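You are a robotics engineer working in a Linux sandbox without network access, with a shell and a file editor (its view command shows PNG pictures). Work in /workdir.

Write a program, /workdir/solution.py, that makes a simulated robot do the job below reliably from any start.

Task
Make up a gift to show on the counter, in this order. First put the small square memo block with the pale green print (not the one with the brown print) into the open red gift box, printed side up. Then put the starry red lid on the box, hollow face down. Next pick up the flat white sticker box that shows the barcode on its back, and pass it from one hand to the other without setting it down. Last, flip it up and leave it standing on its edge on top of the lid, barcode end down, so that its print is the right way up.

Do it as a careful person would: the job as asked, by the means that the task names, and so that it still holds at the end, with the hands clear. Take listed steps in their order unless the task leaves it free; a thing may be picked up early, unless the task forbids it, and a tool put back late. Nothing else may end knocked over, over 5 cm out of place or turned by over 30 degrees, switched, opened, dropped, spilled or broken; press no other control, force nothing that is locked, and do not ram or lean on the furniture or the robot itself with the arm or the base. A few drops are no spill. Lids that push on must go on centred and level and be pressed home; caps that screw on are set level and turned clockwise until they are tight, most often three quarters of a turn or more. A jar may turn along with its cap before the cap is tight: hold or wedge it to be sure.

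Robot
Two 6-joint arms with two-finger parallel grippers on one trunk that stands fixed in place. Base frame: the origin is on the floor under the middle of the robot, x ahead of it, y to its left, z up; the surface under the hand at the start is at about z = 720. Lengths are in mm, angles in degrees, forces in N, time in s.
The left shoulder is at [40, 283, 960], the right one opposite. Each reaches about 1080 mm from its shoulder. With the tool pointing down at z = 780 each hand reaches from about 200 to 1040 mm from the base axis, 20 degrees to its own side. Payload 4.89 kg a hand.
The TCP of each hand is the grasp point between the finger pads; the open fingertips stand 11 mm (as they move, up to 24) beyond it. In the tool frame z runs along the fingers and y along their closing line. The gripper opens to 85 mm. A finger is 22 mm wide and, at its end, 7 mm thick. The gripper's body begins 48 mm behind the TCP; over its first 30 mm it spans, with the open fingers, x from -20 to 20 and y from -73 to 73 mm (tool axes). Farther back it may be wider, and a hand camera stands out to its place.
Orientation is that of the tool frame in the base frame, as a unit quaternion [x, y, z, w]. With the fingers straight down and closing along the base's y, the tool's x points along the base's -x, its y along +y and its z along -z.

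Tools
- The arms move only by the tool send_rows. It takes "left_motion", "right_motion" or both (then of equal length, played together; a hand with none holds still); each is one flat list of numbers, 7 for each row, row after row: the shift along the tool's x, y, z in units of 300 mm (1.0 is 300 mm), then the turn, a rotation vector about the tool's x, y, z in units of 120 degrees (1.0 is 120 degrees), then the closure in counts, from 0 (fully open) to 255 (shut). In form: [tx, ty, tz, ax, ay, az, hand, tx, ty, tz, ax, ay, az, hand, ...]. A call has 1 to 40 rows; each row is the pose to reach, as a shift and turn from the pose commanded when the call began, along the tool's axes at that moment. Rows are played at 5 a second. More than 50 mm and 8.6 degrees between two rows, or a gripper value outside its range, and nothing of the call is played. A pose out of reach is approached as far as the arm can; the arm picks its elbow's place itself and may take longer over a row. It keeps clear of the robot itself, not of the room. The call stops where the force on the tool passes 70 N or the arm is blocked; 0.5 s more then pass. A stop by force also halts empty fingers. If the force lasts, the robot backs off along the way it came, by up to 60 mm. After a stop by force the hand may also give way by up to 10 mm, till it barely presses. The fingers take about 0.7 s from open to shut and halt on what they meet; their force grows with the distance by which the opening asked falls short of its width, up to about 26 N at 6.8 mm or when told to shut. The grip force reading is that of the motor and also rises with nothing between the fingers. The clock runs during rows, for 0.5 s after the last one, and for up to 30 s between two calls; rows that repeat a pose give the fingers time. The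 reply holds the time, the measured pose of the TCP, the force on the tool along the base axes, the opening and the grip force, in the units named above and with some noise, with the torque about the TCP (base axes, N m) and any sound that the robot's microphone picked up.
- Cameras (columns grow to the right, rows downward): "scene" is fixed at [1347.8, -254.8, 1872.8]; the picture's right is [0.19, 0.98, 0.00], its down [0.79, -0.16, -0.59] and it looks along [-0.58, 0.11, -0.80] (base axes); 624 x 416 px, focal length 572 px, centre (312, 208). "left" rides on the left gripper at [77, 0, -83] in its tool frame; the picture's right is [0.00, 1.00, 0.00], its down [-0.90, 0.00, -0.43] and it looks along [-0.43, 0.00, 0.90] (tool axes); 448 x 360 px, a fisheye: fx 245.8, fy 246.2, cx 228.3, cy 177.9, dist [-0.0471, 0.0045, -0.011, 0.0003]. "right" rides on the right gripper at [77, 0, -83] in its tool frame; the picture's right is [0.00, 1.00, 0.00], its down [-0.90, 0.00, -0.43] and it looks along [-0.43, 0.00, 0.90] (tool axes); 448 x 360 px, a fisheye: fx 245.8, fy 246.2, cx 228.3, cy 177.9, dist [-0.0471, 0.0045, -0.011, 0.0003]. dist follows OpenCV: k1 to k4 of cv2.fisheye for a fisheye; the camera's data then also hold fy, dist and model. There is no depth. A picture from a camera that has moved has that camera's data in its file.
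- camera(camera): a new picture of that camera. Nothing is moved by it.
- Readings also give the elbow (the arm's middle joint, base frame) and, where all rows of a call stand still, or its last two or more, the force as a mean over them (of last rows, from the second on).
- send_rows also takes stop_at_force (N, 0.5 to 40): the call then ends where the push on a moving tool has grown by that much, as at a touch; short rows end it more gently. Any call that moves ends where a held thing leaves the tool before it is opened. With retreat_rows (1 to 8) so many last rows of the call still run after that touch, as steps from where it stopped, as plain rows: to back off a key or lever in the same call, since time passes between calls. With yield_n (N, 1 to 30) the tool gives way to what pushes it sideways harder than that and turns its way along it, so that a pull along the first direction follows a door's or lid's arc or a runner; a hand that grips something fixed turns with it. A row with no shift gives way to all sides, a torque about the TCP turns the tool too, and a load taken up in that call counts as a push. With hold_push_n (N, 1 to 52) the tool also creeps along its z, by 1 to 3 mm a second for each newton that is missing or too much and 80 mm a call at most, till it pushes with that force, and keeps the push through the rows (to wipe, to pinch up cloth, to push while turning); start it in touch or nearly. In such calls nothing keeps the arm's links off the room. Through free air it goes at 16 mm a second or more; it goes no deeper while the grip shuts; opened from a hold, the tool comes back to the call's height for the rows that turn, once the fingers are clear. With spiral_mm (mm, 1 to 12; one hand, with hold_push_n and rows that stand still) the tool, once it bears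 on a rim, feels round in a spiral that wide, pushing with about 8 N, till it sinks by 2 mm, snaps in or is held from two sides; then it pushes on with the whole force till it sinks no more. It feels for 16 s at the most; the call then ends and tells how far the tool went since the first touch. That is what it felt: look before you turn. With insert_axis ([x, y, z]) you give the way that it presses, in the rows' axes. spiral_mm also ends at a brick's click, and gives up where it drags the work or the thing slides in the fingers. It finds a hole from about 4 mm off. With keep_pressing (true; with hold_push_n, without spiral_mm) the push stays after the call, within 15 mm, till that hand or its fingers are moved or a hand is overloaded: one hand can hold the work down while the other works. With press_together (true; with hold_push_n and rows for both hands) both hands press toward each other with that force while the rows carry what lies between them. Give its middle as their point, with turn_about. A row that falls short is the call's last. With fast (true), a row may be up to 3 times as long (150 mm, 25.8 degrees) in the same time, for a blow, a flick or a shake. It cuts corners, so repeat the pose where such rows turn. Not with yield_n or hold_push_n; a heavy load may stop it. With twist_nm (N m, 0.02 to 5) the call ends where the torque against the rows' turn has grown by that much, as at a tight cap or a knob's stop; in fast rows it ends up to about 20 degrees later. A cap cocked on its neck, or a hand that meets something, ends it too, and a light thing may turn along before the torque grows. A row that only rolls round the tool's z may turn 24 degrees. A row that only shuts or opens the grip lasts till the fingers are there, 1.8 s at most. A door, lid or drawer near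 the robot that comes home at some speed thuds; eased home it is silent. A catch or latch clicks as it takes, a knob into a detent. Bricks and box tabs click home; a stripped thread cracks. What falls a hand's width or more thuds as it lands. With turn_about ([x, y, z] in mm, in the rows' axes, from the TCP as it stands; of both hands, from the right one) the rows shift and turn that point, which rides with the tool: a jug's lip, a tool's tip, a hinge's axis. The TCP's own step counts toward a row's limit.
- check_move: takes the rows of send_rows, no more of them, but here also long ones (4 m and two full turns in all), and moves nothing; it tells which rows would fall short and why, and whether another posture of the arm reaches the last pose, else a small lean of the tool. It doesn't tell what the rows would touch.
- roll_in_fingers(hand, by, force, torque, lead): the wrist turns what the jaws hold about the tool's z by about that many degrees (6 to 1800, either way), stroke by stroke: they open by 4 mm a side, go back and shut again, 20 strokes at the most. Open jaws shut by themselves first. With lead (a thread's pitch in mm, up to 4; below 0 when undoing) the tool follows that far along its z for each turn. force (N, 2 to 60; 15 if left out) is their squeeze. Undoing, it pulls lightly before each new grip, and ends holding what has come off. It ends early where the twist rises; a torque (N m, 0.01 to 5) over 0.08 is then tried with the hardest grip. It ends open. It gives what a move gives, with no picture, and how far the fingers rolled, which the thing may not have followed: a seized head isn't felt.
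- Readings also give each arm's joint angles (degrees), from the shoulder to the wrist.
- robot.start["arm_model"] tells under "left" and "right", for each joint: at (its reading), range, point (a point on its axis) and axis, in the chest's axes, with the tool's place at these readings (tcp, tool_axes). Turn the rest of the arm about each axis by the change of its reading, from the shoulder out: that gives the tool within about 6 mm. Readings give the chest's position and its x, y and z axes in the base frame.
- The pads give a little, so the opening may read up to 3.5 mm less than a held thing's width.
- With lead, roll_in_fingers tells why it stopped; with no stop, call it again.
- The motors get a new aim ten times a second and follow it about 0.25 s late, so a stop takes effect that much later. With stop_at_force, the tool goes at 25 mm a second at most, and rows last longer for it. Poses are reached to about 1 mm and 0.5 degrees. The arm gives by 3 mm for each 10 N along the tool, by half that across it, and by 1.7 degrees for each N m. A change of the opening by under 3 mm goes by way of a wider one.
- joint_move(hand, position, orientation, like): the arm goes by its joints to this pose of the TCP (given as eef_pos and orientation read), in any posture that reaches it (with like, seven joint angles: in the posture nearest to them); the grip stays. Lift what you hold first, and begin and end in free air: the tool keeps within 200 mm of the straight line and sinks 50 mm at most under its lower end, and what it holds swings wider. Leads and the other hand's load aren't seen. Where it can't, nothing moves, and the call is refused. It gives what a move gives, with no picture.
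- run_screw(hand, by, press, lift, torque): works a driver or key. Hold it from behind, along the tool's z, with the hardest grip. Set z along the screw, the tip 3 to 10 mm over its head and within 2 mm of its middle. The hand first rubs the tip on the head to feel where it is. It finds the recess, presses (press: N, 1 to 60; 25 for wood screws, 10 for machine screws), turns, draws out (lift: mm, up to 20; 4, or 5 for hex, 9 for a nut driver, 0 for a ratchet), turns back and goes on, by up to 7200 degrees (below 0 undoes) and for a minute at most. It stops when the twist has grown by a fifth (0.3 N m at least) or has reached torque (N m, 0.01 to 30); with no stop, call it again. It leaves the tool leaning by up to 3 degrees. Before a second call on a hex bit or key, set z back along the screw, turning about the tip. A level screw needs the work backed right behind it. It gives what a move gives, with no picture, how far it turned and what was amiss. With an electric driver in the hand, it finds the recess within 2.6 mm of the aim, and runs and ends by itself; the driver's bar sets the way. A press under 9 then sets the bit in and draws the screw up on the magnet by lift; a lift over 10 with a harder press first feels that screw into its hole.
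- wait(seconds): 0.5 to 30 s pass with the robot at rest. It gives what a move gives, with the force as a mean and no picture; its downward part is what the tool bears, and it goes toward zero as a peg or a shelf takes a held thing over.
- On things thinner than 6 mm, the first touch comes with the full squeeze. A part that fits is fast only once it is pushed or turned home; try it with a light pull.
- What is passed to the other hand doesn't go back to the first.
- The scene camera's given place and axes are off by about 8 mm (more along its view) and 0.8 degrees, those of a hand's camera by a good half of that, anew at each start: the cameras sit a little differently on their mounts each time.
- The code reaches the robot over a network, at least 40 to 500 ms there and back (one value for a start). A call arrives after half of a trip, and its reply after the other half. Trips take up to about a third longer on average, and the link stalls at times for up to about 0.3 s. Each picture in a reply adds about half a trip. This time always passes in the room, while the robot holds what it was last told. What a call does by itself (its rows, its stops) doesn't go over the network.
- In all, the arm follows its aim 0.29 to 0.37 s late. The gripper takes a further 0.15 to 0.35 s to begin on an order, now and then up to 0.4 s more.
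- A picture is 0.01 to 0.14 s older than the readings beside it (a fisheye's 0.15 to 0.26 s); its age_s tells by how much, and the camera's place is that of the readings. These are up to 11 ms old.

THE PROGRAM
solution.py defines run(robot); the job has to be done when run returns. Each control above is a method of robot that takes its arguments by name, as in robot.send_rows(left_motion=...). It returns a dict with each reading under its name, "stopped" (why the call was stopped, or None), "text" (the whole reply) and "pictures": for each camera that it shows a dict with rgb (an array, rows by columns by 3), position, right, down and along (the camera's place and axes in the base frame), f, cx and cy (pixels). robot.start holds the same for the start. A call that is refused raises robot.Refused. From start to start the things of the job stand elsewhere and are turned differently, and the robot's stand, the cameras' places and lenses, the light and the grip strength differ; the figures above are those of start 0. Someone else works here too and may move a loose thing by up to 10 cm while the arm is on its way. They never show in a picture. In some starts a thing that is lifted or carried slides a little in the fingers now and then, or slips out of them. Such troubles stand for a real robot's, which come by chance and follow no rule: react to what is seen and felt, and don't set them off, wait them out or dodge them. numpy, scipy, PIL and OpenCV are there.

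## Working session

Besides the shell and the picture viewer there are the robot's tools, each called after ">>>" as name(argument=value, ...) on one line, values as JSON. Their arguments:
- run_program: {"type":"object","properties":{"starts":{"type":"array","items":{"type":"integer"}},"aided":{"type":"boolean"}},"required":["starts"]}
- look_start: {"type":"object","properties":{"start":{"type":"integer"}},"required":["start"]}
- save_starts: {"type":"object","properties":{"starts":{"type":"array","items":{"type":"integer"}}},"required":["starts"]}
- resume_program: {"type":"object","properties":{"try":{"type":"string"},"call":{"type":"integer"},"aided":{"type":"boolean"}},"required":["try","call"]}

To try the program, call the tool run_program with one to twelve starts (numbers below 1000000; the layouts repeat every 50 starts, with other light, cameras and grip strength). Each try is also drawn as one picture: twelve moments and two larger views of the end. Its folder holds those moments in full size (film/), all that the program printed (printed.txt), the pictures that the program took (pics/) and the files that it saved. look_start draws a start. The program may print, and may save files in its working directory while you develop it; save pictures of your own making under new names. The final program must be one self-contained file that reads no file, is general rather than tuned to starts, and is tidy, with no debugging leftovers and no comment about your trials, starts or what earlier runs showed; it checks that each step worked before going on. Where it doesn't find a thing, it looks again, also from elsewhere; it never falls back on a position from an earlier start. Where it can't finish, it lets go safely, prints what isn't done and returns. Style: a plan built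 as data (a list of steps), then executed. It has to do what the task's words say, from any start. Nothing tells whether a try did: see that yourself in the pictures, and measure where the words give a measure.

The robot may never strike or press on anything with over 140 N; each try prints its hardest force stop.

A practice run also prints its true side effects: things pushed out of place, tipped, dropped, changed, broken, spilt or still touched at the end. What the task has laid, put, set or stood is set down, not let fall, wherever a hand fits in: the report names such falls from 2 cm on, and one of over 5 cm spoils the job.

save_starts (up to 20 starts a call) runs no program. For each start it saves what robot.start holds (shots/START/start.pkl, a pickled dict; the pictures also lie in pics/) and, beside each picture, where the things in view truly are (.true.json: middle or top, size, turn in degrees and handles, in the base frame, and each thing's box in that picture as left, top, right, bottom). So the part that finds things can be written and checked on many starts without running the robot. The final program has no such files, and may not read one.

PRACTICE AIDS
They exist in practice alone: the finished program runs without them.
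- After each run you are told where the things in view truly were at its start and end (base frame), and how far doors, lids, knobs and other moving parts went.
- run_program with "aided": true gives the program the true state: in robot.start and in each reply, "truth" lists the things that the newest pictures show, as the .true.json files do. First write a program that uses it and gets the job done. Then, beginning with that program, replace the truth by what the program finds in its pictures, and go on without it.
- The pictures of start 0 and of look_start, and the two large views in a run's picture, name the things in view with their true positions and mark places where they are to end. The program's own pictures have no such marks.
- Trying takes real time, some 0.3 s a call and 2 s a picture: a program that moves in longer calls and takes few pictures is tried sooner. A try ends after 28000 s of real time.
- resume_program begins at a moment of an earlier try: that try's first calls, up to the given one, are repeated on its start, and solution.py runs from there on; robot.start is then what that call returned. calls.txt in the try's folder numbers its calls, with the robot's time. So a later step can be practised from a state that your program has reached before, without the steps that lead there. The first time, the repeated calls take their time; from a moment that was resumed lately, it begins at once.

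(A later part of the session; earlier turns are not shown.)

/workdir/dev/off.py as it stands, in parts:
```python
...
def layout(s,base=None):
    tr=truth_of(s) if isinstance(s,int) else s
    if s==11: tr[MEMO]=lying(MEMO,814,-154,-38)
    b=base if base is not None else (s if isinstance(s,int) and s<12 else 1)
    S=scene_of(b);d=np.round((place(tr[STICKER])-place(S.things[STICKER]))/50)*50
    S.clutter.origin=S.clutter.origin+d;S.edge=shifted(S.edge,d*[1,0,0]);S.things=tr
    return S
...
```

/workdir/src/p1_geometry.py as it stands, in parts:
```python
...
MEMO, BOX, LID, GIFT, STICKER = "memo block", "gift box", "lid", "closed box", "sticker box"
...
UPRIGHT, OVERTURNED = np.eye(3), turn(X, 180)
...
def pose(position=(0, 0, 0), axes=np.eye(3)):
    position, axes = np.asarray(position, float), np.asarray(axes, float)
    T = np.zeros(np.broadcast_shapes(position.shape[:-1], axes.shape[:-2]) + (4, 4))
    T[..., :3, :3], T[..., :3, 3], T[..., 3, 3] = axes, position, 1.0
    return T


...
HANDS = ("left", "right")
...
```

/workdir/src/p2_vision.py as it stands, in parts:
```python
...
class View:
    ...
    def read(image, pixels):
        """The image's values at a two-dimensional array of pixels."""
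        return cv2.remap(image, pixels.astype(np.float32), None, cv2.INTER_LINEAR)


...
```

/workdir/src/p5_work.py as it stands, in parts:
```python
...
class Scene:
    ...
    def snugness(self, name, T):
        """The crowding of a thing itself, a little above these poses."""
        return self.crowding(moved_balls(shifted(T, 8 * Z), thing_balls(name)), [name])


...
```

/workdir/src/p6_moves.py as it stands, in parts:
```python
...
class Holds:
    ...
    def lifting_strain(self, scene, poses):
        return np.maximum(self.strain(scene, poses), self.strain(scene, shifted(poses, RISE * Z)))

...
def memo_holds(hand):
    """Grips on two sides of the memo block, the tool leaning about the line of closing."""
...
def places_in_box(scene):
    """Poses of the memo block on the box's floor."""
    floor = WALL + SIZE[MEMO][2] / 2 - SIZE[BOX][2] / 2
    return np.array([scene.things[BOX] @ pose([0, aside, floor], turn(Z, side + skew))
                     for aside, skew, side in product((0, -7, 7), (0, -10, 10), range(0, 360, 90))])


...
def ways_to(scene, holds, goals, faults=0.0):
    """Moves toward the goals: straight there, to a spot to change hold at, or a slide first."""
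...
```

```bash
cd /workdir; cat src/p1_geometry.py src/p3_scene.py
```

```text
"""Makes up a gift on the counter with two arms.

The memo block goes into the gift box, the lid onto the box, and the sticker box is
passed from hand to hand and stood on the lid. The lid and the sticker box are wider
than a jaw: the lid is carried between both hands, and the sticker box is slid over the
counter's edge to be pinched there. Lengths are in mm, angles in degrees, forces in N.
"""
from dataclasses import dataclass, replace
from itertools import islice, product
from typing import Callable

import cv2
import numpy as np
from scipy import ndimage
from scipy.spatial.transform import Rotation

COUNTER = 720.0
MEMO, BOX, LID, GIFT, STICKER = "memo block", "gift box", "lid", "closed box", "sticker box"
RED = (BOX, LID, GIFT)
# A thing's frame lies in its middle, z through its upper face. The sticker box's z goes
# through its back and its x toward the barcode end.
SIZE = {
    MEMO: np.array([70.0, 70.0, 22.0]),
    BOX: np.array([150.0, 110.0, 60.0]),
    LID: np.array([158.0, 118.0, 20.0]),
    GIFT: np.array([158.0, 118.0, 62.0]),
    STICKER: np.array([148.0, 125.0, 18.0]),
}
WALL = 2.0


class Trouble(Exception):
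    """Something did not go as planned; the step may be tried again."""


class Slip(Trouble):
    """The robot felt something leave a hand."""


# ------------------------------------------------------------------------------ poses

X, Y, Z = np.eye(3)
DOWN = np.diag([-1.0, 1.0, -1.0])


def unit(v):
    return v / np.maximum(np.linalg.norm(v, axis=-1, keepdims=True), 1e-9)


def dot(a, b):
    return np.sum(a * b, axis=-1)


def turn(axis, degrees):
    return Rotation.from_rotvec(np.multiply.outer(np.radians(degrees), axis)).as_matrix()


UPRIGHT, OVERTURNED = np.eye(3), turn(X, 180)
ON_EDGE = [turn(axis, degrees) for degrees in (90, -90) for axis in (X, Y)]
RESTS = [UPRIGHT, OVERTURNED, *ON_EDGE]


def pose(position=(0, 0, 0), axes=np.eye(3)):
    position, axes = np.asarray(position, float), np.asarray(axes, float)
    T = np.zeros(np.broadcast_shapes(position.shape[:-1], axes.shape[:-2]) + (4, 4))
    T[..., :3, :3], T[..., :3, 3], T[..., 3, 3] = axes, position, 1.0
    return T


def tool_pose(position, x, z):
    return pose(position, np.stack([x, np.cross(z, x), z], axis=-1))


def on_counter(name, T):
    """The thing lying upright on the counter, straight under T and headed like it."""
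    return pose([*place(T)[:2], COUNTER + SIZE[name][2] / 2], turn(Z, heading(T)))


def lies_on_counter(name, T):
    return abs(T[2, 2]) > 0.999 and place(T)[2] < COUNTER + SIZE[name][2] / 2 + 5


def place(T):
    return T[..., :3, 3]


def heading(T):
    return np.degrees(np.arctan2(T[..., 1, 0], T[..., 0, 0]))


def inverse(T):
    return np.linalg.inv(T)


def shifted(T, by):
    return pose(place(T) + by, T[..., :3, :3])


def backed(T, distance):
    return shifted(T, -distance * T[..., :3, 2])


def nudged(T, step):
    """T shifted (mm) and turned (degrees) along its own axes."""
    return T @ pose(step[:3], Rotation.from_rotvec(step[3:], degrees=True).as_matrix())


def carried(T, points):
    return points @ np.swapaxes(T[..., :3, :3], -1, -2) + T[..., None, :3, 3]


def apart(A, B):
    """Distance and angle between two poses."""
    angle = Rotation.from_matrix(A[:3, :3].T @ B[:3, :3]).magnitude()
    return np.linalg.norm(place(A) - place(B)), np.degrees(angle)


def between(A, B, shares):
    vector = Rotation.from_matrix(A[:3, :3].T @ B[:3, :3]).as_rotvec()
    axes = A[:3, :3] @ Rotation.from_rotvec(np.multiply.outer(shares, vector)).as_matrix()
    return pose(place(A) + np.multiply.outer(shares, place(B) - place(A)), axes)


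def wrapped(degrees, period=360.0):
    return (degrees + period / 2) % period - period / 2


# ------------------------------------------------------------------------------- arms

HANDS = ("left", "right")
OTHER = {"left": "right", "right": "left"}
MIRROR = {"left": np.array([1.0, 1.0, 1.0]), "right": np.array([1.0, -1.0, 1.0])}
SHOULDER = np.array([60.0, 420.0, 960.0])
UPPER_ARM, FOREARM, WRIST_SIDE, WRIST_LINK, HAND_LENGTH = 425.0, 392.0, 134.0, 100.0, 242.1
JOINT_LOW = np.array([-160.0, -80.0, 14.0, -55.0, 16.0, -172.0])
JOINT_HIGH = np.array([160.0, 106.0, 156.0, 271.0, 162.0, 172.0])
JAW = 85.0
CAMERA = np.array([77.0, 0.0, -83.0])


def arm_plane(swing):
    """The level directions along the left arm's plane and out of it."""
    c, s = np.cos(swing), np.sin(swing)
    return np.stack([c, -s, 0 * c], axis=-1), np.stack([s, c, 0 * c], axis=-1)


def joints(hand, T):
    """Joint angles for tool poses; out of reach the elbow comes out below zero."""
    m = MIRROR[hand]
    x, z = T[..., :3, 0] * m, T[..., :3, 2] * m
    wrist = place(T) * m - HAND_LENGTH * z - SHOULDER
    radius = np.maximum(np.hypot(wrist[..., 0], wrist[..., 1]), WRIST_SIDE)
    swing = -np.arctan2(wrist[..., 1], wrist[..., 0]) - np.arcsin(WRIST_SIDE / radius)
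    ahead, out = arm_plane(swing)
    link = unit(np.cross(z, out))
    end = wrist - WRIST_LINK * link
    u, h = dot(end, ahead), end[..., 2]
    cosine = (u * u + h * h - UPPER_ARM**2 - FOREARM**2) / (2 * UPPER_ARM * FOREARM)
    elbow = np.arccos(np.clip(cosine, -1, 1))
    lift = np.arctan2(u, h) - np.arctan2(FOREARM * np.sin(elbow), UPPER_ARM + FOREARM * np.cos(elbow))
    pitch = lift + elbow + np.pi / 2 - np.arctan2(dot(link, ahead), link[..., 2])
    pitch = (pitch + 1.3) % (2 * np.pi) - 1.3
    tilt = np.arccos(np.clip(-dot(z, out), -1, 1))
    roll = np.arctan2(dot(x, np.cross(z, link)), -dot(x, link))
    elbow = elbow - np.maximum(cosine - 1, 0)
    return np.degrees(np.stack([swing, lift, elbow, pitch, tilt, roll], axis=-1))


def joint_room(q):
    return np.minimum(q - JOINT_LOW, JOINT_HIGH - q).min(axis=-1)


def arm_frames(hand, q):
    """The tool's pose and balls (x, y, z, radius) that cover the arm with some to spare."""
    swing, lift, bend, pitch, tilt, roll = np.moveaxis(np.radians(q), -1, 0)
    ahead, out = arm_plane(swing)

    def from_vertical(angle):
        return np.sin(angle)[..., None] * ahead + np.cos(angle)[..., None] * Z

    elbow = SHOULDER + UPPER_ARM * from_vertical(lift)
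    end = elbow + FOREARM * from_vertical(lift + bend)
    link = from_vertical(lift + bend + np.pi / 2 - pitch)
    inner = end - WRIST_SIDE * out
    wrist = inner + WRIST_LINK * link
    z = -np.cos(tilt)[..., None] * out + np.sin(tilt)[..., None] * np.cross(out, link)
    x = -np.cos(roll)[..., None] * link + np.sin(roll)[..., None] * np.cross(z, link)
    limbs = [
        (SHOULDER - 138 * out, elbow - 138 * out, 6, 68),
        (elbow - 175 * out, elbow, 3, 74),
        (elbow, end, 8, 53),
        (end + 20 * out, inner, 4, 53),
        (inner - 22 * link, wrist, 4, 53),
        (wrist - 22 * z, wrist + 70 * z, 3, 53),
    ]
    m = MIRROR[hand]
    centres = np.stack([a + (b - a) * s for a, b, n, _ in limbs for s in np.linspace(0, 1, n)], axis=-2) * m
    radii = np.concatenate([np.full(n, float(r)) for _, _, n, r in limbs])
    return tool_pose((wrist + HAND_LENGTH * z) * m, x * m, z * m), with_radii(centres, radii)


def with_radii(centres, radii):
    return np.concatenate([centres, np.broadcast_to(radii, centres.shape[:-1])[..., None]], axis=-1)


def moved_balls(T, balls):
    return with_radii(carried(T, balls[..., :3]), balls[..., 3])


def fingertip(opening):
    """How far the fingertips stand beyond the TCP."""
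    return np.sqrt(57.15**2 - (opening / 2 - 5.9) ** 2) - 32.85


def gripper_balls(opening):
    h, t = np.asarray(opening) / 2, fingertip(opening)
    finger = [
        (7, h + 3.7, t - 4, 4), (7, h + 3.7, t - 13, 4), (6, h + 7, t - 24, 7), (6, h + 8, t - 37, 8),
        (3, h + 20, t - 52, 12), (13, h - 3, t - 47, 7), (3, h / 2 + 38, -72, 14), (5, 20, -72, 18),
    ]
    balls = [(sx * x, sy * y, z, r) for x, y, z, r in finger for sx in (-1, 1) for sy in (-1, 1)]
    balls += [(0, 0, -105, 40), (0, 0, -140, 42), (-45, 0, -115, 20), (50, 0, -110, 12), (74, 0, -92, 20)]
    return np.moveaxis(np.array([[value + 0 * h for value in ball] for ball in balls]), (0, 1), (-2, -1))


def thing_balls(name):
    """Balls that fill a flat thing."""
    a, b, r = SIZE[name] / 2
    xs, ys = (np.linspace(0.7 * r - s, s - 0.7 * r, int(s // 12) + 1) for s in (a, b))
    return np.array([(x, y, 0, r) for x in xs for y in ys])


GRIPPER, LONG_LINKS = slice(0, 37), slice(37, 54)


def body_balls(hand, q, opening):
    T, arm = arm_frames(hand, q)
    return np.concatenate([moved_balls(T, gripper_balls(opening)), arm], axis=-2)


def room_between(a, b, wary=0.0):
    """The least gap between two sets of balls, in units of the gap to keep, which `wary` widens."""
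    p, q = a[..., :3], b[..., :3]
    squares = dot(p, p)[..., :, None] + dot(q, q)[..., None, :] - 2 * p @ np.swapaxes(q, -1, -2)
    radii = a[..., :, None, 3] + b[..., None, :, 3]
    return ((np.sqrt(np.abs(squares)) - radii) / (4 + radii / 4 + wary)).min(axis=(-1, -2))


def distance_to_block(points, T, size):
    beyond = np.abs((points - place(T)) @ T[:3, :3]) - np.asarray(size) / 2
    return np.linalg.norm(np.maximum(beyond, 0), axis=-1) + np.minimum(beyond.max(axis=-1), 0)


def distance_to_thing(points, name, T):
    outside = distance_to_block(points, T, SIZE[name])
    if name != BOX:
        return outside
    hollow = distance_to_block(points, shifted(T, Z * (WALL + 100)), SIZE[BOX] + [-2 * WALL, -2 * WALL, 200])
    return np.maximum(outside, -hollow)


def against_paper(face):
    return face / np.maximum(cv2.morphologyEx(face, cv2.MORPH_CLOSE, np.ones((25, 25), np.uint8)), 1)


def starriness(views, name, T):
    """The share of a lid's top that small bright spots take."""
    spots = [cv2.morphologyEx(face[..., 1], cv2.MORPH_TOPHAT, np.ones((21, 21), np.uint8)) > 35
             for face in faces_of(views, name, T, margin=14)]
    return max([0.0] + [mask.mean() for mask in spots])


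def memo_ink(views, T):
    """How dark the darkest print on a memo block's face is, how far toward brown, and how yellow the rest."""
    inks = [(1.0, 1.0, 1.0, 0.0)]
    for face in faces_of(views, MEMO, T):
        face[spread_by(redness(face) > 0.25, 9)] = np.median(face, axis=(0, 1))
        tones = against_paper(face)
        yellow = np.percentile(cv2.GaussianBlur(tones[..., 1] - tones[..., 2], (0, 0), 1.2), 92)
        tones = tones.reshape(-1, 3)
        inks.append((*tones[np.argsort(tones[:, :2].sum(axis=1))[:40]].mean(axis=0), yellow))
    r, g, _, yellow = np.mean(inks, axis=0)
    return 1 - g, (r - g) / (1.01 - g), yellow / (1.01 - g)


def barcode_ahead(views, T):
    """Above zero if the sticker box's barcode lies toward T's x, below if the other way."""
    ahead = behind = 0.0
    for face in faces_of(views, STICKER, T):
        ink = 1 - against_paper(face[..., 1])
        ahead, behind = ahead + ink[107:127, 63:103].mean(), behind + ink[::-1, ::-1][107:127, 63:103].mean()
    return (ahead - behind) / (ahead + behind + 0.04)


def panel_ahead(views, T):
    """As barcode_ahead for the sticker box's gaudy front, told by the side of its red panel; else zero."""
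    for face in faces_of(views, STICKER, T)[:1]:
        tones = redness(cv2.GaussianBlur(face, (0, 0), 2.5))
        if (tones - cv2.GaussianBlur(tones, (0, 0), 9)).std() > 0.032:
            return 4 * (tones[28:-28, -35:].mean() - tones[28:-28, :35].mean())
    return 0.0


def memo_facing(views, side, behind):
    """Which way a memo block lies, going by the face on `side`: the green front or the grey back."""
    darkness, brownness, yellowness = memo_ink(views, side)
    if darkness > 0.03 and brownness < 0.07:
        if yellowness > brownness + 0.06:
            return side
        if darkness > 0.08:
            return behind
    return None


def sticker_facing(views, side, behind):
    """Which way the sticker box lies, going by the face on `side`."""
    for facing, ahead in ((behind, panel_ahead(views, side)), (side, barcode_ahead(views, side))):
        if abs(ahead) > 0.15:
            return facing @ pose(axes=turn(Z, 180 * (ahead < 0)))
    return None


def as_printed(views, name, T):
    """T turned to agree with the thing's print, or None if the print is not that thing's."""
    if name in RED:
        return T if name == BOX or starriness(views, name, T) > 0.07 else None
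    facing = memo_facing if name == MEMO else sticker_facing
    upper, lower = sorted([T, T @ pose(axes=OVERTURNED)], key=lambda side: -side[2, 2])
    found = facing(views, upper, lower)
    return facing(views, lower, upper) if found is None else found


def counter_edge(views):
    """The counter's near edge: its x on the base's y = 0 line and its slope."""
    grid = plan_grid((380, 760, -450, 350), COUNTER, 2.0)
    bright, seen = plan_view(views, grid, lambda v: np.log(v.rgb[..., 0] + 20))
    step = np.clip(bright[4:] - bright[:-4], -0.3, 0.3) * seen[4:] * seen[:-4]
    ys = grid[0, :, 1]
    best = (-np.inf, 0.0, 0.0)
    for slope in np.tan(np.radians(np.arange(-12, 12.1, 0.5))):
        rows = np.arange(len(step))[:, None] + slope * ys / 2
        lines = ndimage.map_coordinates(step, [rows, np.indices(rows.shape)[1]], order=1).mean(axis=1)
        lines = ndimage.gaussian_filter1d(lines, 1.0)
        best = max(best, (lines.max(), grid[lines.argmax() + 2, 0, 0], slope))
    if best[0] < 0.08:
        raise Trouble("the counter's edge is not seen")
    return pose([best[1], 0, COUNTER], turn(Z, -np.degrees(np.arctan(best[2]))))


# ------------------------------------------------------------------------- the clutter


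def open_ground(view, things, edge):
    """For each pixel, the height down to which its ray is known to be free."""
    r, g, b = np.moveaxis(view.rgb, -1, 0)
    wooden = (r > 0.9 * g) & (b < 0.96 * g) & (g > 40) & (view.redness < 0.12) & (view.clear > 0)
    shade = 125 * np.log(cv2.GaussianBlur(view.rgb, (0, 0), 0.8) + 30)
    slopes = [np.int16(cv2.Sobel(shade, -1, *order)) for order in ((1, 0), (0, 1))]
    smooth = wooden & ~spread_by(cv2.Canny(*slopes, 20, 50, L2gradient=True), 3)
    patches, count = ndimage.label(ndimage.binary_opening(smooth, np.ones((3, 3))))
    cells = view.read(patches.astype(np.float32), np.round(view.project(plan_grid(AREA, COUNTER, 8.0))))
    areas = np.bincount(cells.astype(int).ravel(), minlength=count + 1) * 8.0**2
    bare = spread_by((areas > 180.0**2)[patches] & (patches > 0), 5)

    floor = np.zeros(np.add(bare.shape, 2), bool)
    pixels = np.round(view.project(carried(edge, plan_grid((-500, 10, -900, 900), 0, 3.0)))).astype(int)
    floor[tuple(np.clip(pixels[..., ::-1] + 1, 0, np.add(bare.shape, 1)).T)] = True
    bare |= spread_by(floor[1:-1, 1:-1], 5) & wooden

    ground = np.where(bare, COUNTER, np.inf).astype(np.float32)
    for name, T in things.items():
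        rim = carried(T, np.array(list(product((-0.53, 0, 0.53), repeat=3))) * SIZE[name])
        mask = cv2.fillConvexPoly(np.zeros_like(view.clear), cv2.convexHull(np.int32(view.project(rim))), 1)
        inside = mask * view.clear > 0
        ground[inside] = np.minimum(ground[inside], rim[:, 2].max())
    return cv2.morphologyEx(ground, cv2.MORPH_OPEN, np.ones((5, 5), np.uint8))


class Clutter:
    """Whatever else stands on the counter: the space through which no picture sees it bare."""

    EXTENT = (440.0, 1200.0, -780.0, 780.0)
    VOXEL = 7.0
    HEIGHT = 290.0
    OVERHANG = 0.2

    def __init__(self, views, things, edge):
        grounds = [open_ground(view, things, edge) for view in views]

        def free_rays(grid):
            return sum(cv2.remap(ground, np.float32(view.project(grid)), None, cv2.INTER_NEAREST,
                                 borderValue=np.inf) <= grid[..., 2] for view, ground in zip(views, grounds))

        base = plan_grid(self.EXTENT, COUNTER + 10, self.VOXEL)
        rays = sum(view.read(view.clear, view.project(base)) for view in views)
        feet = (free_rays(base) <= 0.25 * rays) & (carried(inverse(edge), base)[..., 0] > 0)
        for name, T in things.items():
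            feet &= (np.abs(carried(inverse(T), base)[..., :2]) > SIZE[name][:2] / 2 + 8).any(axis=-1)
        feet = ndimage.binary_opening(feet, np.ones((3, 3)))
        aside = ndimage.distance_transform_edt(~feet) * self.VOXEL
        layers = [feet] + [(free_rays(base + Z * rise) == 0) & (aside <= self.OVERHANG * rise)
                           for rise in np.arange(self.VOXEL, self.HEIGHT, self.VOXEL)]
        full = np.stack(layers + [np.zeros_like(feet)] * 12, axis=-1)
        labels, _ = ndimage.label(full)
        full &= np.isin(labels, labels[..., 0])
        self.origin = base[0, 0]
        self.field = self.VOXEL * np.float32(np.where(
            full, 0.5 - ndimage.distance_transform_edt(full), ndimage.distance_transform_edt(~full) - 0.5))

    def distance(self, points):
        index = (points - self.origin) / self.VOXEL
        inside = np.clip(index, 0, np.array(self.field.shape) - 1)
        distance = ndimage.map_coordinates(self.field, np.moveaxis(inside, -1, 0), order=1)
        return np.where(distance > 0, np.hypot(distance, self.VOXEL * np.linalg.norm(index - inside, axis=-1)), distance)
```

```bash
cd /workdir; cat src/p2_vision.py; cat dev/mock.py; cat dev/inject.py; cat dev/cases.json; cat dev/build.sh
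```

```text
# --------------------------------------------------------------------------- pictures

FISHEYE_RIM = 0.97
FLAT = np.array([30.0, 30.0, 0.0, 0.0, 0.0, 20.0])
LOOSE = np.array([20.0, 20.0, 20.0, 12.0, 12.0, 12.0])
MOUNT_SPREAD = np.array([4.0, 4.0, 4.0, 0.5, 0.5, 0.5])


def redness(rgb):
    r, g, b = np.moveaxis(rgb, -1, 0)
    return np.minimum(r - 2 * g + b, 2 * (r - g)) / (r + 15)


def paleness(rgb):
    return rgb[..., 2] / (rgb[..., :2].max(axis=-1) + 8)


def spread_by(mask, pixels):
    return cv2.dilate(mask.astype(np.uint8), np.ones((pixels, pixels), np.uint8)) > 0


class View:
    """One picture. `mounts` holds each camera's correction, `cover` the balls in its way."""

    def __init__(self, camera, picture, mounts, cover):
        self.camera, self.lens, self.mounts = camera, picture, mounts
        axes = np.stack([picture[k] for k in ("right", "down", "along")], axis=1)
        self.given = pose(picture["position"], Rotation.from_matrix(axes).as_matrix())
        self.rgb = np.asarray(picture["rgb"], np.float32)
        self.redness, self.paleness = redness(self.rgb), paleness(self.rgb)
        self.clear = self.uncovered(cover)

    def frame(self, mount=None):
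        return nudged(self.given, self.mounts[self.camera] if mount is None else mount)

    def project(self, points, mount=None):
        """Pixels of points; those outside the lens's field land far off the picture."""
        T, lens = self.frame(mount), self.lens
        p = (points - place(T)) @ T[:3, :3]
        off = np.maximum(np.hypot(p[..., 0], p[..., 1]), 1e-9)
        angle = np.minimum(np.arctan2(off, p[..., 2]), 1.4)
        if lens.get("model") == "fisheye":
            radius = angle * np.polyval([*lens["dist"][::-1], 1.0], np.minimum(angle, 1.1) ** 2)
        else:
            radius = np.tan(angle)
        scale = [lens["f"], lens.get("fy", lens["f"])]
        return p[..., :2] * (radius / off)[..., None] * scale + [lens["cx"], lens["cy"]]

    def uncovered(self, cover):
        lens, T = self.lens, self.frame()
        mask = np.ones(self.rgb.shape[:2], np.uint8)
        if lens.get("model") == "fisheye":
            rows, columns = np.indices(mask.shape)
            mask[np.hypot(columns - lens["cx"], rows - lens["cy"]) > FISHEYE_RIM * lens["f"] * 0.95] = 0
        rays = cover[:, :3] - place(T)
        ranges = np.linalg.norm(rays, axis=1)
        for pixel, ray, far, radius in zip(self.project(cover[:, :3]), rays, ranges, cover[:, 3]):
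            if far > radius + 15 and ray @ T[:3, 2] > 0.3 * far:
                size = lens["f"] * np.arcsin(min((radius + 3) / far, 0.9)) + 2
                cv2.circle(mask, (int(pixel[0]), int(pixel[1])), int(size), 0, -1)
        mask[:2] = mask[-2:] = mask[:, :2] = mask[:, -2:] = 0
        return cv2.morphologyEx(mask, cv2.MORPH_OPEN, np.ones((11, 11), np.uint8)).astype(np.float32)

    @staticmethod
    def read(image, pixels):
        """The image's values at a two-dimensional array of pixels."""
        return cv2.remap(image, pixels.astype(np.float32), None, cv2.INTER_LINEAR)


# ------------------------------------------------------------------ fitting the things


@dataclass
class Edges:
    """Points on a thing's edges (in its own frame) and where a picture shows them."""

    view: View
    points: np.ndarray
    normals: np.ndarray
    pixels: np.ndarray
    directions: np.ndarray
    sought: int

    def errors(self, T, mount=None):
        return dot(self.view.project(carried(T, self.points), mount) - self.pixels, self.normals)


def outline(name, eye, whole):
    """Points and directions along the thing's silhouette, or else its broad face's border."""
    half = SIZE[name] / 2
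    points, directions = [np.zeros((0, 3))], [np.zeros((0, 3))]
    for along, first, second in ((0, 1, 2), (1, 0, 2), (2, 0, 1)):
        for s1, s2 in product((-1, 1), repeat=2):
            seen1, seen2 = s1 * eye[first] > half[first], s2 * eye[second] > half[second]
            if (seen1 != seen2) if whole else (seen2 and along != 2):
                p = np.zeros((int(half[along] // 3), 3))
                p[:, along] = np.linspace(5 - half[along], half[along] - 5, len(p))
                p[:, first], p[:, second] = s1 * half[first], s2 * half[second]
                if name == GIFT:
                    p[p[:, 2] < half[2] - SIZE[LID][2], :2] *= SIZE[BOX][:2] / SIZE[LID][:2]
                points.append(p)
                directions.append(np.tile(np.eye(3)[along], (len(p), 1)))
    return np.concatenate(points), np.concatenate(directions)


def find_edges(view, name, T, reach):
    """Seeks the thing's edges within `reach` pixels of where the pose T puts them."""
    red = name in RED
    white = not red and T[2, 2] > 0.7
    points, directions = outline(name, carried(inverse(T), place(view.frame())[None])[0], not white)
    if not len(points):
        return Edges(view, points, np.zeros((0, 2)), np.zeros((0, 2)), directions, 0)
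    pixels = view.project(carried(T, points))
    normals = unit(view.project(carried(T, points + directions)) - pixels)[:, ::-1] * [1, -1]
    inward = points * [0.9, 0.9, 1.0 if white else 0.9]
    normals *= np.sign(dot(normals, pixels - view.project(carried(T, inward))))[:, None]
    offsets = np.arange(-reach - 3, reach + 3.1, 0.5)
    lines = pixels[:, None] + offsets[:, None] * normals[:, None]
    visible = view.read(view.clear, lines).min(axis=1) > 0.99
    colours = view.read(view.rgb, lines)
    steps = (colours[:, :-2] - colours[:, 2:])[:, 3:-3]
    fall, fitting = np.linalg.norm(steps, axis=-1), True
    if red:
        tone = view.read(view.redness, lines)
        inner, outer = tone[:, :-8], tone[:, 8:]
        fitting = (inner > 0.03) & (outer < np.minimum(inner - 0.06, 0.16))
        visible &= outer.min(axis=1) < 0.16
    elif white:
        fitting = (view.read(view.paleness, lines)[:, :-8] > 0.68) & (colours[:, :-8, 2] > 72)
        fall = steps[..., 2]
    offsets = offsets[4:-4]
    merit = np.where(fitting & (np.abs(offsets) <= reach), fall, 0) / (1 + (offsets / (1.5 * reach)) ** 2)
    best = np.clip(merit.argmax(axis=1), 2, len(offsets) - 3)
    rows = np.arange(len(best))
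    window = best[:, None] + np.arange(-2, 3)
    weights = np.maximum(fall[rows[:, None], window] - 0.4 * fall[rows, best][:, None], 0) + 1e-9
    shift = (weights * offsets[window]).sum(axis=1) / weights.sum(axis=1)
    good = visible & (merit[rows, best] > 6.5)
    found = pixels + shift[:, None] * normals
    return Edges(view, points[good], normals[good], found[good], directions[good], int(visible.sum()))


def robust_fit(errors, spread, scale):
    """The parameters, each about `spread` from zero, that make errors(parameters) small."""
    x, free = np.zeros(len(spread)), np.flatnonzero(spread)
    e = errors(x)
    slopes = np.stack([(errors(0.01 * np.eye(len(x))[i]) - e) / 0.01 for i in free], axis=1)
    for _ in range(6):
        weights = 1 / (1 + (e / scale) ** 2)
        prior = 1 / spread[free] ** 2
        normal = slopes.T @ (slopes * weights[:, None]) + np.diag(prior)
        x[free] -= np.linalg.solve(normal, slopes.T @ (weights * e) + prior * x[free])
        e = errors(x)
    return x


@dataclass
class Fit:
    """A pose and how the pictures bear it out.

    Of the outline's points that are in sight (`sought`), the share `support` lies on an
    edge; `firmness` counts these along whichever of its two main directions has fewer.
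    """

    pose: np.ndarray
    support: float
    firmness: int
    sought: int

    @property
    def sure(self):
        return self.support > 0.68 and self.firmness >= 8

    @property
    def refuted(self):
        return self.support < 0.5 and self.sought > 25


def judge(views, name, T):
    slacks = [np.hypot(1.1, view.lens["f"] / np.linalg.norm(place(T) - place(view.frame()))) for view in views]
    edges = [find_edges(view, name, T, round(slack) + 2) for view, slack in zip(views, slacks)]
    held = np.concatenate([e.directions[np.abs(e.errors(T)) < slack] for e, slack in zip(edges, slacks)])
    sought = sum(e.sought for e in edges)
    return Fit(T, len(held) / max(sought, 1), int(held.sum(axis=0)[:2].min()), sought)


def freedom(T):
    """How a thing at rest may be off its pose: along level ground, or any way if it leans."""
    up = np.abs(T[2, :3])
    return np.concatenate([30.0 * (up < 0.5), 20.0 * (up > 0.5)]) if up.max() > 0.9999 else LOOSE


def fit_thing(views, name, T, spread, reaches=(9, 5, 3, 2)):
    for reach in reaches:
        edges = [find_edges(view, name, T, reach) for view in views]

        def errors(step):
            return np.concatenate([e.errors(nudged(T, step)) for e in edges])

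        T = nudged(T, robust_fit(errors, spread, reach / 4))
    return judge(views, name, T)


def calibrate(views, things, cameras, reaches):
    """Adjusts the cameras' mounts and the things' poses till all pictures agree."""
    mounts, names = views[0].mounts, list(things)
    spread = np.concatenate([np.tile(MOUNT_SPREAD, len(cameras)), np.tile(FLAT, len(names)), [1.0, 1.0]])
    for reach in reaches:
        edges = [(name, find_edges(view, name, things[name], reach)) for name in names for view in views]

        def unpack(x):
            blocks = x[:-2].reshape(-1, 6)
            return ({c: mounts[c] + b for c, b in zip(cameras, blocks)},
                    {n: nudged(things[n], b) for n, b in zip(names, blocks[len(cameras):])})

        def errors(x):
            new_mounts, poses = unpack(x)
            bleed = {name: x[-1 if name in RED else -2] for name in names}
            drift = [new_mounts[c] / MOUNT_SPREAD for c in cameras]
            return np.concatenate(
                [e.errors(poses[n], new_mounts.get(e.view.camera)) + bleed[n] for n, e in edges] + drift)

        new_mounts, poses = unpack(robust_fit(errors, spread, reach / 4))
        mounts.update(new_mounts)
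        things.update(poses)


# ------------------------------------------------------------------ finding the things

CELL = 4.0
AREA = (440.0, 1200.0, -700.0, 560.0)


def plan_grid(area, z, cell=CELL):
    x, y = np.meshgrid(np.arange(area[0], area[1], cell), np.arange(area[2], area[3], cell), indexing="ij")
    return np.stack([x, y, np.full_like(x, z)], axis=-1)


def plan_view(views, grid, image_of):
    """The mean of the pictures as they fall on a level grid, and where any of them does."""
    total, weight = 0.0, 1e-6
    for view in views:
        pixels = view.project(grid)
        nearness = (400 / np.linalg.norm(grid - place(view.frame()), axis=-1)) ** 2
        share = view.read(view.clear, pixels) * nearness
        total, weight = total + share * view.read(image_of(view), pixels), weight + share
    return (total / weight).astype(np.float32), (weight > 0.02).astype(np.float32)


def oblong(size, yaw, grow):
    reach = int((np.hypot(*size[:2]) / 2 + 16) / CELL)
    cells = np.moveaxis(np.mgrid[-reach:reach + 1, -reach:reach + 1], 0, -1) * CELL
    beyond = (np.abs(cells @ turn(Z, yaw)[:2, :2]) - size[:2] / 2 - grow).max(axis=-1)
    return np.clip(0.5 - beyond / CELL, 0, 1).astype(np.float32)


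@dataclass
class Bed:
    """Where a thing may rest: an area of a plane, and the thing's axes in that plane's frame."""

    ground: np.ndarray
    area: tuple
    rest: np.ndarray


OPEN_COUNTER = Bed(pose(COUNTER * Z), AREA, UPRIGHT)


def bed_under(name, T, reach=250.0):
    rest = max(RESTS, key=lambda rest: rest[2] @ T[2, :3])
    ground = backed(T @ pose(axes=rest.T), np.abs(rest[2]) @ SIZE[name] / 2)
    return Bed(ground, (-reach, reach, -reach, reach), rest)


def beds_after_fall(name, others):
    """Every way in which a thing may have landed: on the counter, on another thing or against it."""
    near = (-170.0, 170.0, -170.0, 170.0)
    beds = [replace(OPEN_COUNTER, rest=rest) for rest in RESTS[:4]]
    for other, T in others.items():
        height = place(T)[2] + SIZE[other][2] / 2 - COUNTER
        top = pose([*place(T)[:2], COUNTER + height], turn(Z, heading(T)))
        beds += [Bed(top, near, rest) for rest in RESTS[:4]]
        for side, slope, rest in product(range(0, 360, 90), (15, 27, 40, 55, 72), RESTS[:2]):
            if 0.4 < height / np.sin(np.radians(slope)) / SIZE[name][0] < 1.15:
                out = turn(Z, side) @ X
                beds.append(Bed(top @ pose(out * SIZE[other] / 2, turn(Z, side) @ turn(Y, slope)), near, rest))
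    return beds


def rough_places(views, name, bed, count=5):
    """Scores and poses where an oblong of the thing's size and colour stands out on the bed."""
    size = np.abs(bed.rest) @ SIZE[name]
    grid = plan_grid(bed.area, size[2])
    plan, seen = plan_view(views, carried(bed.ground, grid), lambda view: (
        np.clip((view.redness - 0.02) * 7, 0, 1) if name in RED
        else np.clip((view.paleness - 0.6) * 3, 0, 1) * np.clip(view.rgb[..., 2] / 100 - 0.3, 0, 1)))

    def mean(kernel):
        shown, total = (cv2.filter2D(m, -1, kernel, borderType=cv2.BORDER_CONSTANT) for m in (seen, plan * seen))
        return total / np.maximum(shown, 0.6 * kernel.sum() + 0.01)

    yaws = np.arange(0, 90 if size[0] == size[1] else 180, 5)
    scores = np.stack([mean(oblong(size, yaw, -1) - oblong(size, yaw, -17))
                       - mean(oblong(size, yaw, 12) - oblong(size, yaw, 2))
                       + 0.3 * mean(oblong(size, yaw, -17)) for yaw in yaws])
    best, found = scores.max(axis=0), []
    while len(found) < count and best.max() > 0.2:
        i, j = np.unravel_index(best.argmax(), best.shape)
        axes = turn(Z, yaws[scores[:, i, j].argmax()]) @ bed.rest
        found.append((best[i, j], bed.ground @ pose(grid[i, j] * [1, 1, 0.5], axes)))
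        best[np.linalg.norm(grid - grid[i, j], axis=-1) < 0.7 * SIZE[name][1]] = 0
    return found


def faces_of(views, name, T, margin=5):
    """The face on T's z axis, a pixel to the mm, from the sharpest pictures that show it."""
    a, b, c = SIZE[name] / 2
    grid, faces = plan_grid((margin - a, a - margin, margin - b, b - margin), c, 1.0), []
    for view in views:
        eye = carried(inverse(T), place(view.frame())[None])[0]
        pixels = view.project(carried(T, grid))
        shown = view.read(view.clear, pixels) > 0.99
        if shown.mean() > 0.7 and unit(eye)[2] > 0.25:
            face = view.read(view.rgb, pixels)
            face[~shown] = np.median(face[shown], axis=0)
            faces.append((shown.mean() ** 4 * view.lens["f"] ** 2 * eye[2] / np.linalg.norm(eye) ** 3, face))
    return [face for _, face in sorted(faces, key=lambda pair: -pair[0])[:3]]
exec(open('/workdir/dev/off.py').read())
import os
np.set_printoptions(suppress=True,linewidth=200,precision=1)
VERB=os.environ.get('V')
def err(*a): pass
def rand_layout(seed):
    rng=np.random.default_rng(seed);o=np.r_[rng.choice([-50,0,50],2),0]
    tr={STICKER:shifted(lying(STICKER,641,230,0),o)}
    blocks=[(shifted(lying(LID,910,-370,-93),o),[200,140,70]),(shifted(lying(LID,965,375,0),o),[111,58,270]),(shifted(lying(LID,855,370,0),o),[60,90,30]),(shifted(lying(LID,1078,-230,0),o),[70,70,22])]
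    for n,lo,hi in ((BOX,(660,-140),(880,130)),(LID,(630,-450),(860,-100)),(MEMO,(740,-220),(980,150))):
        while True:
            T=shifted(lying(n,*rng.uniform(lo,hi),rng.uniform(0,360)),o)
            p=moved_balls(T,thing_balls(n) if n!=BOX else thing_balls(LID))[:,:3]*[1,1,0]+[0,0,730]
            if all(distance_to_block(p,B,s).min()>32 for B,s in blocks+[(t,SIZE[k]) for k,t in tr.items()]) and p[:,0].min()>575+o[0]: break
        tr[n]=T
    return tr
class Rob:
    class Refused(Exception): pass
    start={}
def gaps(a,b): return (np.linalg.norm(a[...,:,None,:3]-b[...,None,:,:3],axis=-1)-a[...,:,None,3]-b[...,None,:,3])
def simulate(s):
    S=layout(s) if s<30 else layout(rand_layout(s),s%12)
    for r in sorted(glob.glob(f'/workdir/runs/*_start{s}/scene.pkl'))[-1:] if s<30 else (): S=run_scene(r.split('/')[-2])
    o=np.round((place(S.things[STICKER])-[641,230,729])/50)*50
    true=[(pose(np.add(c,o),turn(Z,y)),sz) for c,sz,y in (((910,-370,755),(200,140,70),-93),((965,375,855),(111,58,270),0),((730,665,750),(358,228,60),90),((730,665,810),(386,256,60),90),((730,665,870),(410,280,60),90),((730,665,930),(430,300,62),90),((855,370,736),(60,90,32),0),((1078,-230,731),(70,70,22),0))]
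    if os.environ.get('MOVE'):
        rng=np.random.default_rng(s)
        while True:
            T=shifted(S.things[STICKER],turn(Z,rng.uniform(0,360))@X*rng.uniform(40,100))@pose(axes=turn(Z,rng.uniform(-1,1)*float(os.environ['MOVE'])))
            if S.snugness(STICKER,shifted(T,10*Z))<.1 and place(T)[0]>place(S.edge)[0]+70: S.things[STICKER]=T;break
    st=dict(T={h:PARKED[h] for h in HANDS},w={h:85. for h in HANDS},rows=0,acts=[]);M={}
    def LOG(*a):
        if a[0]=='route' and (a[2]>1 or a[4]>3): st['acts'].append(f'[route{a[1][0]}{a[2]:.1f}/{a[4]:.0f}]')
    Arms.tool=lambda a,h:st['T'][h];Arms.opening=lambda a,h:st['w'][h];Arms.can_follow=lambda *a:True
    def note(k,v,lim,*more):
        v=float(np.min(v));M[k]=min(M.get(k,1e9),v)
        if VERB and v<lim: print('    ',k,round(v),*more)
    def play(a,paths,**k):
        n=len(next(iter(paths.values())));st['rows']+=n+3
        B={};L={}
        for h in HANDS:
            P=paths.get(h,np.repeat(st['T'][h][None],n,0))
            prev=np.concatenate([st['T'][h][None],P[:-1]])
            if h in paths:
                w=a.asked[h];st['w'][h]=70 if w==58 else 18 if w==14.4 else w
                d=np.array([apart(x,y) for x,y in zip(prev,P)]).max(0)
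                if d[0]>50 or d[1]>8.6: st['acts'].append(f'BIGROW{d}')
            F=np.concatenate([between(x,y,np.array([1/3,2/3,1])) for x,y in zip(prev,P)])
            q=joints(h,F);B[h]=body_balls(h,q,np.full(len(F),st['w'][h]));B[h][:,37:,3]-=7
            L[h]=np.concatenate([B[h],W.load_balls(h,F)],axis=1) if h in W.loads else B[h]
            st['T'][h]=P[-1]
            if h not in paths: continue
            at=(h,place(P[0]),place(P[-1]))
            note('jnt',joint_room(q),5,*at)
            D=np.array([distance_to_block(L[h][...,:3],*b)-L[h][...,3] for b in true]);k=np.unravel_index(D.argmin(),D.shape);note('clut',D,15,*at,[int(i) for i in k],L[h][k[1:]],'field',S.clutter.distance(L[h][k[1:]][None,:3])-L[h][k[1:]][3])
            note('cnt',distance_to_block(B[h][:,32:,:3],nudged(S.edge,[500,0,-500,0,0,0]),[1000,3000,1000])-B[h][:,32:,3],20,*at)
            note('own',gaps(B[h][:,GRIPPER],B[h][:,LONG_LINKS]),35,*at)
            note('thg',[1e3]+[(distance_to_thing(B[h][:,37:,:3],n,T)-B[h][:,37:,3]).min() for n,T in S.things.items()],25,*at)
        G=gaps(B['left'],B['right']);G2=G.copy();G2[:,:37,:37]=1e3;k=np.unravel_index(G2.argmin(),G2.shape);note('link',G2.min(),40,list(paths),[int(i) for i in k],len(G),B['left'][k[0],k[1]],B['right'][k[0],k[2]],place(st['T']['left']),place(st['T']['right']));note('hand',G[:,:37,:37].min(),4,list(paths))
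        return False
    Arms.play=play;Arms.look=lambda a,c,cover=():[None]*len(c)
    Arms.wrench=lambda a,about:np.array([0,0,10.*(place(held_lid(W))[2]<about[2]-1),0,0,0])
    def td(w,h,goal,early): w.arms.move({h:goal},4)
    Worker.touch_down=td;Worker.squeezing=lambda w:True
    g=globals();g['LOG']=LOG;g['fit_thing']=lambda v,n,T,*a,**k:Fit(T,1,50,100);g['judge']=lambda v,n,T:Fit(T,1,50,100)
    g['search']=lambda v,n,*a,**k:S.things[n];g['as_printed']=lambda v,n,T:T;Worker.follow_sticker=lambda w,h:None
    def ez(moves,what):
        m=_ez(moves,what);st['acts'].append(f"{m.holds.name[:3]}-{m.kind}{''.join(h[0] for h in m.holds.grips) if len(m.holds.grips)==1 else ''}{'N' if any(o[m.index]==0 for o in m.holds.openings.values()) else ''}:{m.strain:.1f}")
        if VERB: print(what,round(m.strain,2),m.kind,{h:(place(g),g[:3,2].round(2),g[:3,0].round(2)) for h,(g,o) in m.holds.way(m.index).items()},place(m.target),heading(m.target))
        return m
    g['easiest']=ez
    W=Worker(Rob);W.scene=S;t=time.time();ok=True
    for step in PLAN[1:]:
        if os.environ.get('FROM') and 'sticker' not in step.title and 'hands' not in step.title:
            if BOX in S.things: b=S.things.pop(BOX);S.things={GIFT:lying(GIFT,*place(b)[:2],heading(b)),STICKER:S.things[STICKER]}
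            continue
        if not carry_out(step,W,(Trouble,)): ok=False;break
        for v in S.shunned.values(): v.clear()
    print(s,'OK' if ok else 'FAIL',f"e{place(S.edge)[0]:.0f} t{st['rows']/5:.0f} cpu{time.time()-t:.0f}",' '.join(f'{k}{v:.0f}' for k,v in M.items()),'|',' '.join(st['acts']),flush=True)
_ez=easiest
if __name__=='__main__':
    for a in sys.argv[1:]:
        for s in (range(*map(int,a.split(':'))) if ':' in a else [int(a)]): simulate(s)

# ---- development only: faults of my own making, to exercise the recovery code
import os as _os, json as _json
_case = _json.load(open('/workdir/dev/cases.json')).get(_os.getcwd().split('start')[-1], [])
_done = set()
def _once(k):
    c = next((c for c in _case if c[0] == k), None)
    if c is None or k in _done: return None
    _done.add(k); LOG('!! INJECT', c); return c
_mb = measure_box
def measure_box(work):
    _mb(work)
    for c in _case:
        if c[0] == 'seat': work._off = c[1:]
_eor = ease_over_rim
def ease_over_rim(work, seat):
    if c := _once('seat'): seat = nudged(seat, [c[1], c[2], 0, 0, 0, c[3]])
    if _once('aside'): raise Trouble('injected')
    return _eor(work, seat)
_bl = bring_lid
def bring_lid(work, target):
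    if c := _once('liddrop'):
        corners = lid_route(work.scene, work.hold_on(LID), held_lid(work), target)[1]
        carry_lid(work, corners[0]); carry_lid(work, corners[1]) if c[1] < 150 else None
        way = unit((place(corners[0]) - place(corners[2])) * [1, 1, 0])
        carry_lid(work, shifted(corners[2], way * c[1]))
        spread_hands(work, held_lid(work), 14)
        raise Trouble('the lid slipped from between the hands')
    _bl(work, target)
_tr = Worker.travel
def _travel(work, hand, goal, opening=None):
    name = work.loads.get(hand, [None])[0]; arms = work.arms
    def drop():
        arms.grip(hand, JAW if name == MEMO else 60); raise Slip('injected slip')
    if name == MEMO and (c := _once('memoflip')):
        T = arms.tool(hand); arms.move({hand: shifted(T, 90 * Z)})
        T = arms.tool(hand)
        opts = [T @ pose(axes=turn(Y, s * c[1])) for s in (1, -1)]
        arms.move({hand: min(opts, key=lambda G: float(work.scene.strain(hand, G[None], JAW)[0]))}); drop()
    if name == MEMO and (c := _once('memorim')):
        _tr(work, hand, shifted(goal, work.scene.things[BOX][:3, :3] @ [c[1], c[2], c[3]])); drop()
    if name == STICKER and work.receiver == hand and (c := _once('stickerdrop')):
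        route = next(work.freest_routes(hand, goal, 20))[0]; k = max(2, int(len(route) * c[1]))
        arms.follow(hand, route[:k], np.full(k, 25.0)); drop()
    if name == STICKER and work.receiver is None and (c := _once('stickerearly')):
        route = next(work.freest_routes(hand, goal, 20))[0]; k = max(2, int(len(route) * c[1]))
        arms.follow(hand, route[:k], np.full(k, 25.0)); drop()
    return _tr(work, hand, goal, opening)
Worker.travel = _travel
{"100":[["seat",4,0,0],["stickerdrop",0.5]],
 "101":[["seat",0,-4,0],["stickerdrop",0.7]],
 "102":[["aside"],["stickerdrop",0.85]],
 "103":[["memoflip",70],["stickerdrop",1.0]],
 "104":[["memorim",0,50,-10],["seat",3,3,2.5]],
 "105":[["liddrop",130],["stickerearly",0.1]],
 "106":[["liddrop",70],["stickerearly",0.6]],
 "108":[["liddrop",15]],
 "109":[["memorim",60,0,-10],["stickerdrop",0.95]],
 "110":[["memoflip",95]]}
#!/bin/bash
# usage: build.sh [extra files]
cd /workdir; cat src/p*.py "$@" > solution.py; python -c "import ast;ast.parse(open('solution.py').read())"; wc -l solution.py
```

```bash
cd /workdir; export OMP_NUM_THREADS=1 OPENBLAS_NUM_THREADS=1; cat dev/off.py; cat > /tmp/t12.py <<'E'
exec(open('/workdir/dev/off.py').read())
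np.set_printoptions(suppress=True,linewidth=200,precision=1)
for s in (0,4,9):
    S=layout(s);S.things[MEMO]=S.things[BOX]@pose([5,11,-15],OVERTURNED)
    places=places_in_box(S);f=S.snugness(MEMO,places)
    for h in HANDS:
        H=memo_holds(h)
        fi=H.lifting_strain(S,S.things[MEMO][None])[:,0]
        en=H.lifting_strain(S,places)+f
        ms=ways_to(S,H,places,f)
        print(s,h,np.sort(fi)[:8],np.argsort(fi)[:8],en.min(),[(m.kind,round(m.strain,1)) for m in ms][::6])
E
python /tmp/t12.py
```

```text
import sys,time,pickle,glob,json,re
exec(''.join(open(f).read() for f in sorted(glob.glob('/workdir/src/p*.py'))))
def lying(name,x,y,yaw): return pose([x,y,COUNTER+SIZE[name][2]/2],turn(Z,yaw))
TN={MEMO:'memo block',BOX:'red gift box',LID:'gift box lid',STICKER:'winter sticker box'}
def truth_of(s):
    txt=open('/workdir/dev/tab.txt').read();blk=re.split(r'\n(?=\d+ cam)',txt)[s%50];out={}
    for n,t in TN.items():
        m=re.search(r'  '+t+r' \[(.*?)\] \[.*?\] (\S+)',blk);c=eval('['+m[1]+']');out[n]=lying(n,c[0],c[1],float(m[2])+(90 if n==STICKER else 0))
    return out
def views_of(path):
    D=pickle.load(open(path,'rb'));mounts={c:np.zeros(6) for c in CAMERAS};V=[]
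    for cam,lens,clear in D['raw']:
        v=View(cam,lens,mounts,np.zeros((0,4)));v.clear=np.float32(clear);V.append(v)
    return V
def err(n,T,t): return np.round([*(place(T)-place(t))[:2],wrapped(heading(T)-heading(t),{MEMO:90,STICKER:360}.get(n,180))],1).tolist()
def draw(S,extra=()):
    C=S.clutter;h=((C.field<0)*(np.arange(C.field.shape[2])+1)).max(-1)
    im=cv2.applyColorMap((np.sqrt(h/43)*255).astype(np.uint8),cv2.COLORMAP_JET);im[h==0]=255;im=cv2.resize(im,None,fx=2.5,fy=2.5,interpolation=0)
    def rect(T,size,col):
        p=carried(T,np.array([[1,1,0],[1,-1,0],[-1,-1,0],[-1,1,0]])*np.array(size)/2);cv2.polylines(im,[np.int32(((p[:,:2]-C.origin[:2])/7+.5)*2.5)[:,::-1].copy()],True,col,1)
    for n,T in S.things.items(): rect(T,SIZE[n],(0,0,0))
    o=np.round((place(S.things[STICKER])[:2]-[641,230])/50)*50
    for c,sz,y in (((910,-370),(200,140,0),-93),((965,375),(111,58,0),0),((730,665),(430,300,0),90),((855,370),(60,90,0),0)): rect(pose([*(o+c),0],turn(Z,y)),sz,(255,0,255))
    for T,sz,col in extra: rect(T,sz,col)
    return im
def sheet(tiles,cols=4):
    tiles=list(tiles)
    while len(tiles)%cols: tiles.append(tiles[0]*0)
    cv2.imwrite('/workdir/dev/v.png',np.vstack([np.hstack(tiles[i:i+cols]) for i in range(0,len(tiles),cols)]))
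def scene_of(s):
    things,edge,origin,field=pickle.load(open(f'/workdir/dev/scenes/{s}.pkl','rb'));C=Clutter.__new__(Clutter);C.origin,C.field=origin,np.float32(field)
    return Scene(things,edge,C)
def layout(s,base=None):
    tr=truth_of(s) if isinstance(s,int) else s
    if s==11: tr[MEMO]=lying(MEMO,814,-154,-38)
    b=base if base is not None else (s if isinstance(s,int) and s<12 else 1)
    S=scene_of(b);d=np.round((place(tr[STICKER])-place(S.things[STICKER]))/50)*50
    S.clutter.origin=S.clutter.origin+d;S.edge=shifted(S.edge,d*[1,0,0]);S.things=tr
    return S
def pics(run):
    f=open(f'/workdir/runs/{run}/pics.pkl','rb');out={}
    while True:
        try: t=pickle.load(f)
        except EOFError: return out
        out[t[0]]=dict(zip('n cam pic truth time mounts tools loads things'.split(),t))
def run_scene(run):
    things,edge,origin,field=pickle.load(open(f'/workdir/runs/{run}/scene.pkl','rb'));C=Clutter.__new__(Clutter);C.origin,C.field=origin,np.float32(field)
    return Scene(things,edge,C)
def view_of(p,loads=True):
    cover=[body_balls(h,joints(h,T),w) for h,(T,w) in p['tools'].items()]
    if loads: cover+=[moved_balls(p['tools'][h][0]@s,thing_balls(n)) for h,(n,s) in p['loads'].items()]
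    return View(p['cam'],p['pic'],p['mounts'],np.concatenate(cover))
def qs(run,n):
    l=[l for l in open(f'/workdir/runs/{run}/rows.txt') if l.startswith(f'#{n} ')][0]
    return {h:np.delete(np.array(eval(x)),2) for h,x in zip(HANDS,re.findall(r' q(\[.*?\])',l))}
def overlay(v,name,T,col=(0,255,0),im=None,scale=2):
    im=cv2.resize(np.uint8(v.rgb[...,::-1]*(0.6+0.4*v.clear[...,None])),None,fx=scale,fy=scale) if im is None else im
    c=np.array(list(product((-.5,.5),repeat=3)))*SIZE[name]
    for a in c:
        for b in c:
            if (a!=b).sum()==1: cv2.polylines(im,[np.int32((v.project(carried(T,np.linspace(a,b,12)))+.5)*scale)],False,col,1)
    return im
0 left [102.6 102.6 102.6 102.6 102.6 102.6 102.6 102.6] [ 90  30  91  59  31 119 118  32] 0.3733725192570112 [('put', np.float64(135.8)), ('put', np.float64(140.4)), ('shift', np.float64(110.5)), ('shift', np.float64(114.3)), ('slide', np.float64(118.9))]
0 right [102.6 102.6 102.6 102.6 102.6 102.6 102.6 102.6] [ 90  30  91  31 119  59 118  32] 0.3733725192569922 [('put', np.float64(140.4)), ('put', np.float64(140.4)), ('shift', np.float64(107.9)), ('shift', np.float64(109.8)), ('slide', np.float64(114.7))]
4 left [102.6 102.6 102.6 102.6 102.6 102.6 102.6 102.6] [ 30  90 119  31  59  91  58  92] 0.3733725192570272 [('put', np.float64(140.4)), ('put', np.float64(140.4)), ('shift', np.float64(107.4)), ('shift', np.float64(112.8)), ('slide', np.float64(116.2))]
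4 right [100.5 101.  102.6 102.6 102.6 102.6 102.6 102.7] [ 95 117  30  31  59  32  58  33] 0.3733725192569922 [('put', np.float64(119.7)), ('put', np.float64(124.9)), ('shift', np.float64(105.5)), ('shift', np.float64(109.9)), ('slide', np.float64(115.0))]
9 left [102.3 102.3 102.6 102.6 102.6 102.6 102.6 102.6] [ 68  67  90  30  91  59  31 119] 0.37337251925700793 [('put', np.float64(117.9)), ('put', np.float64(120.0)), ('shift', np.float64(107.9)), ('shift', np.float64(108.0)), ('slide', np.float64(123.4))]
9 right [101.8 102.3 102.3 102.6 102.6 102.6 102.6 102.6] [66 21 69 30 90 59 91 31] 0.3733725192570823 [('put', np.float64(124.3)), ('put', np.float64(126.4)), ('shift', np.float64(106.4)), ('shift', np.float64(107.0)), ('slide', np.float64(123.4))]
```

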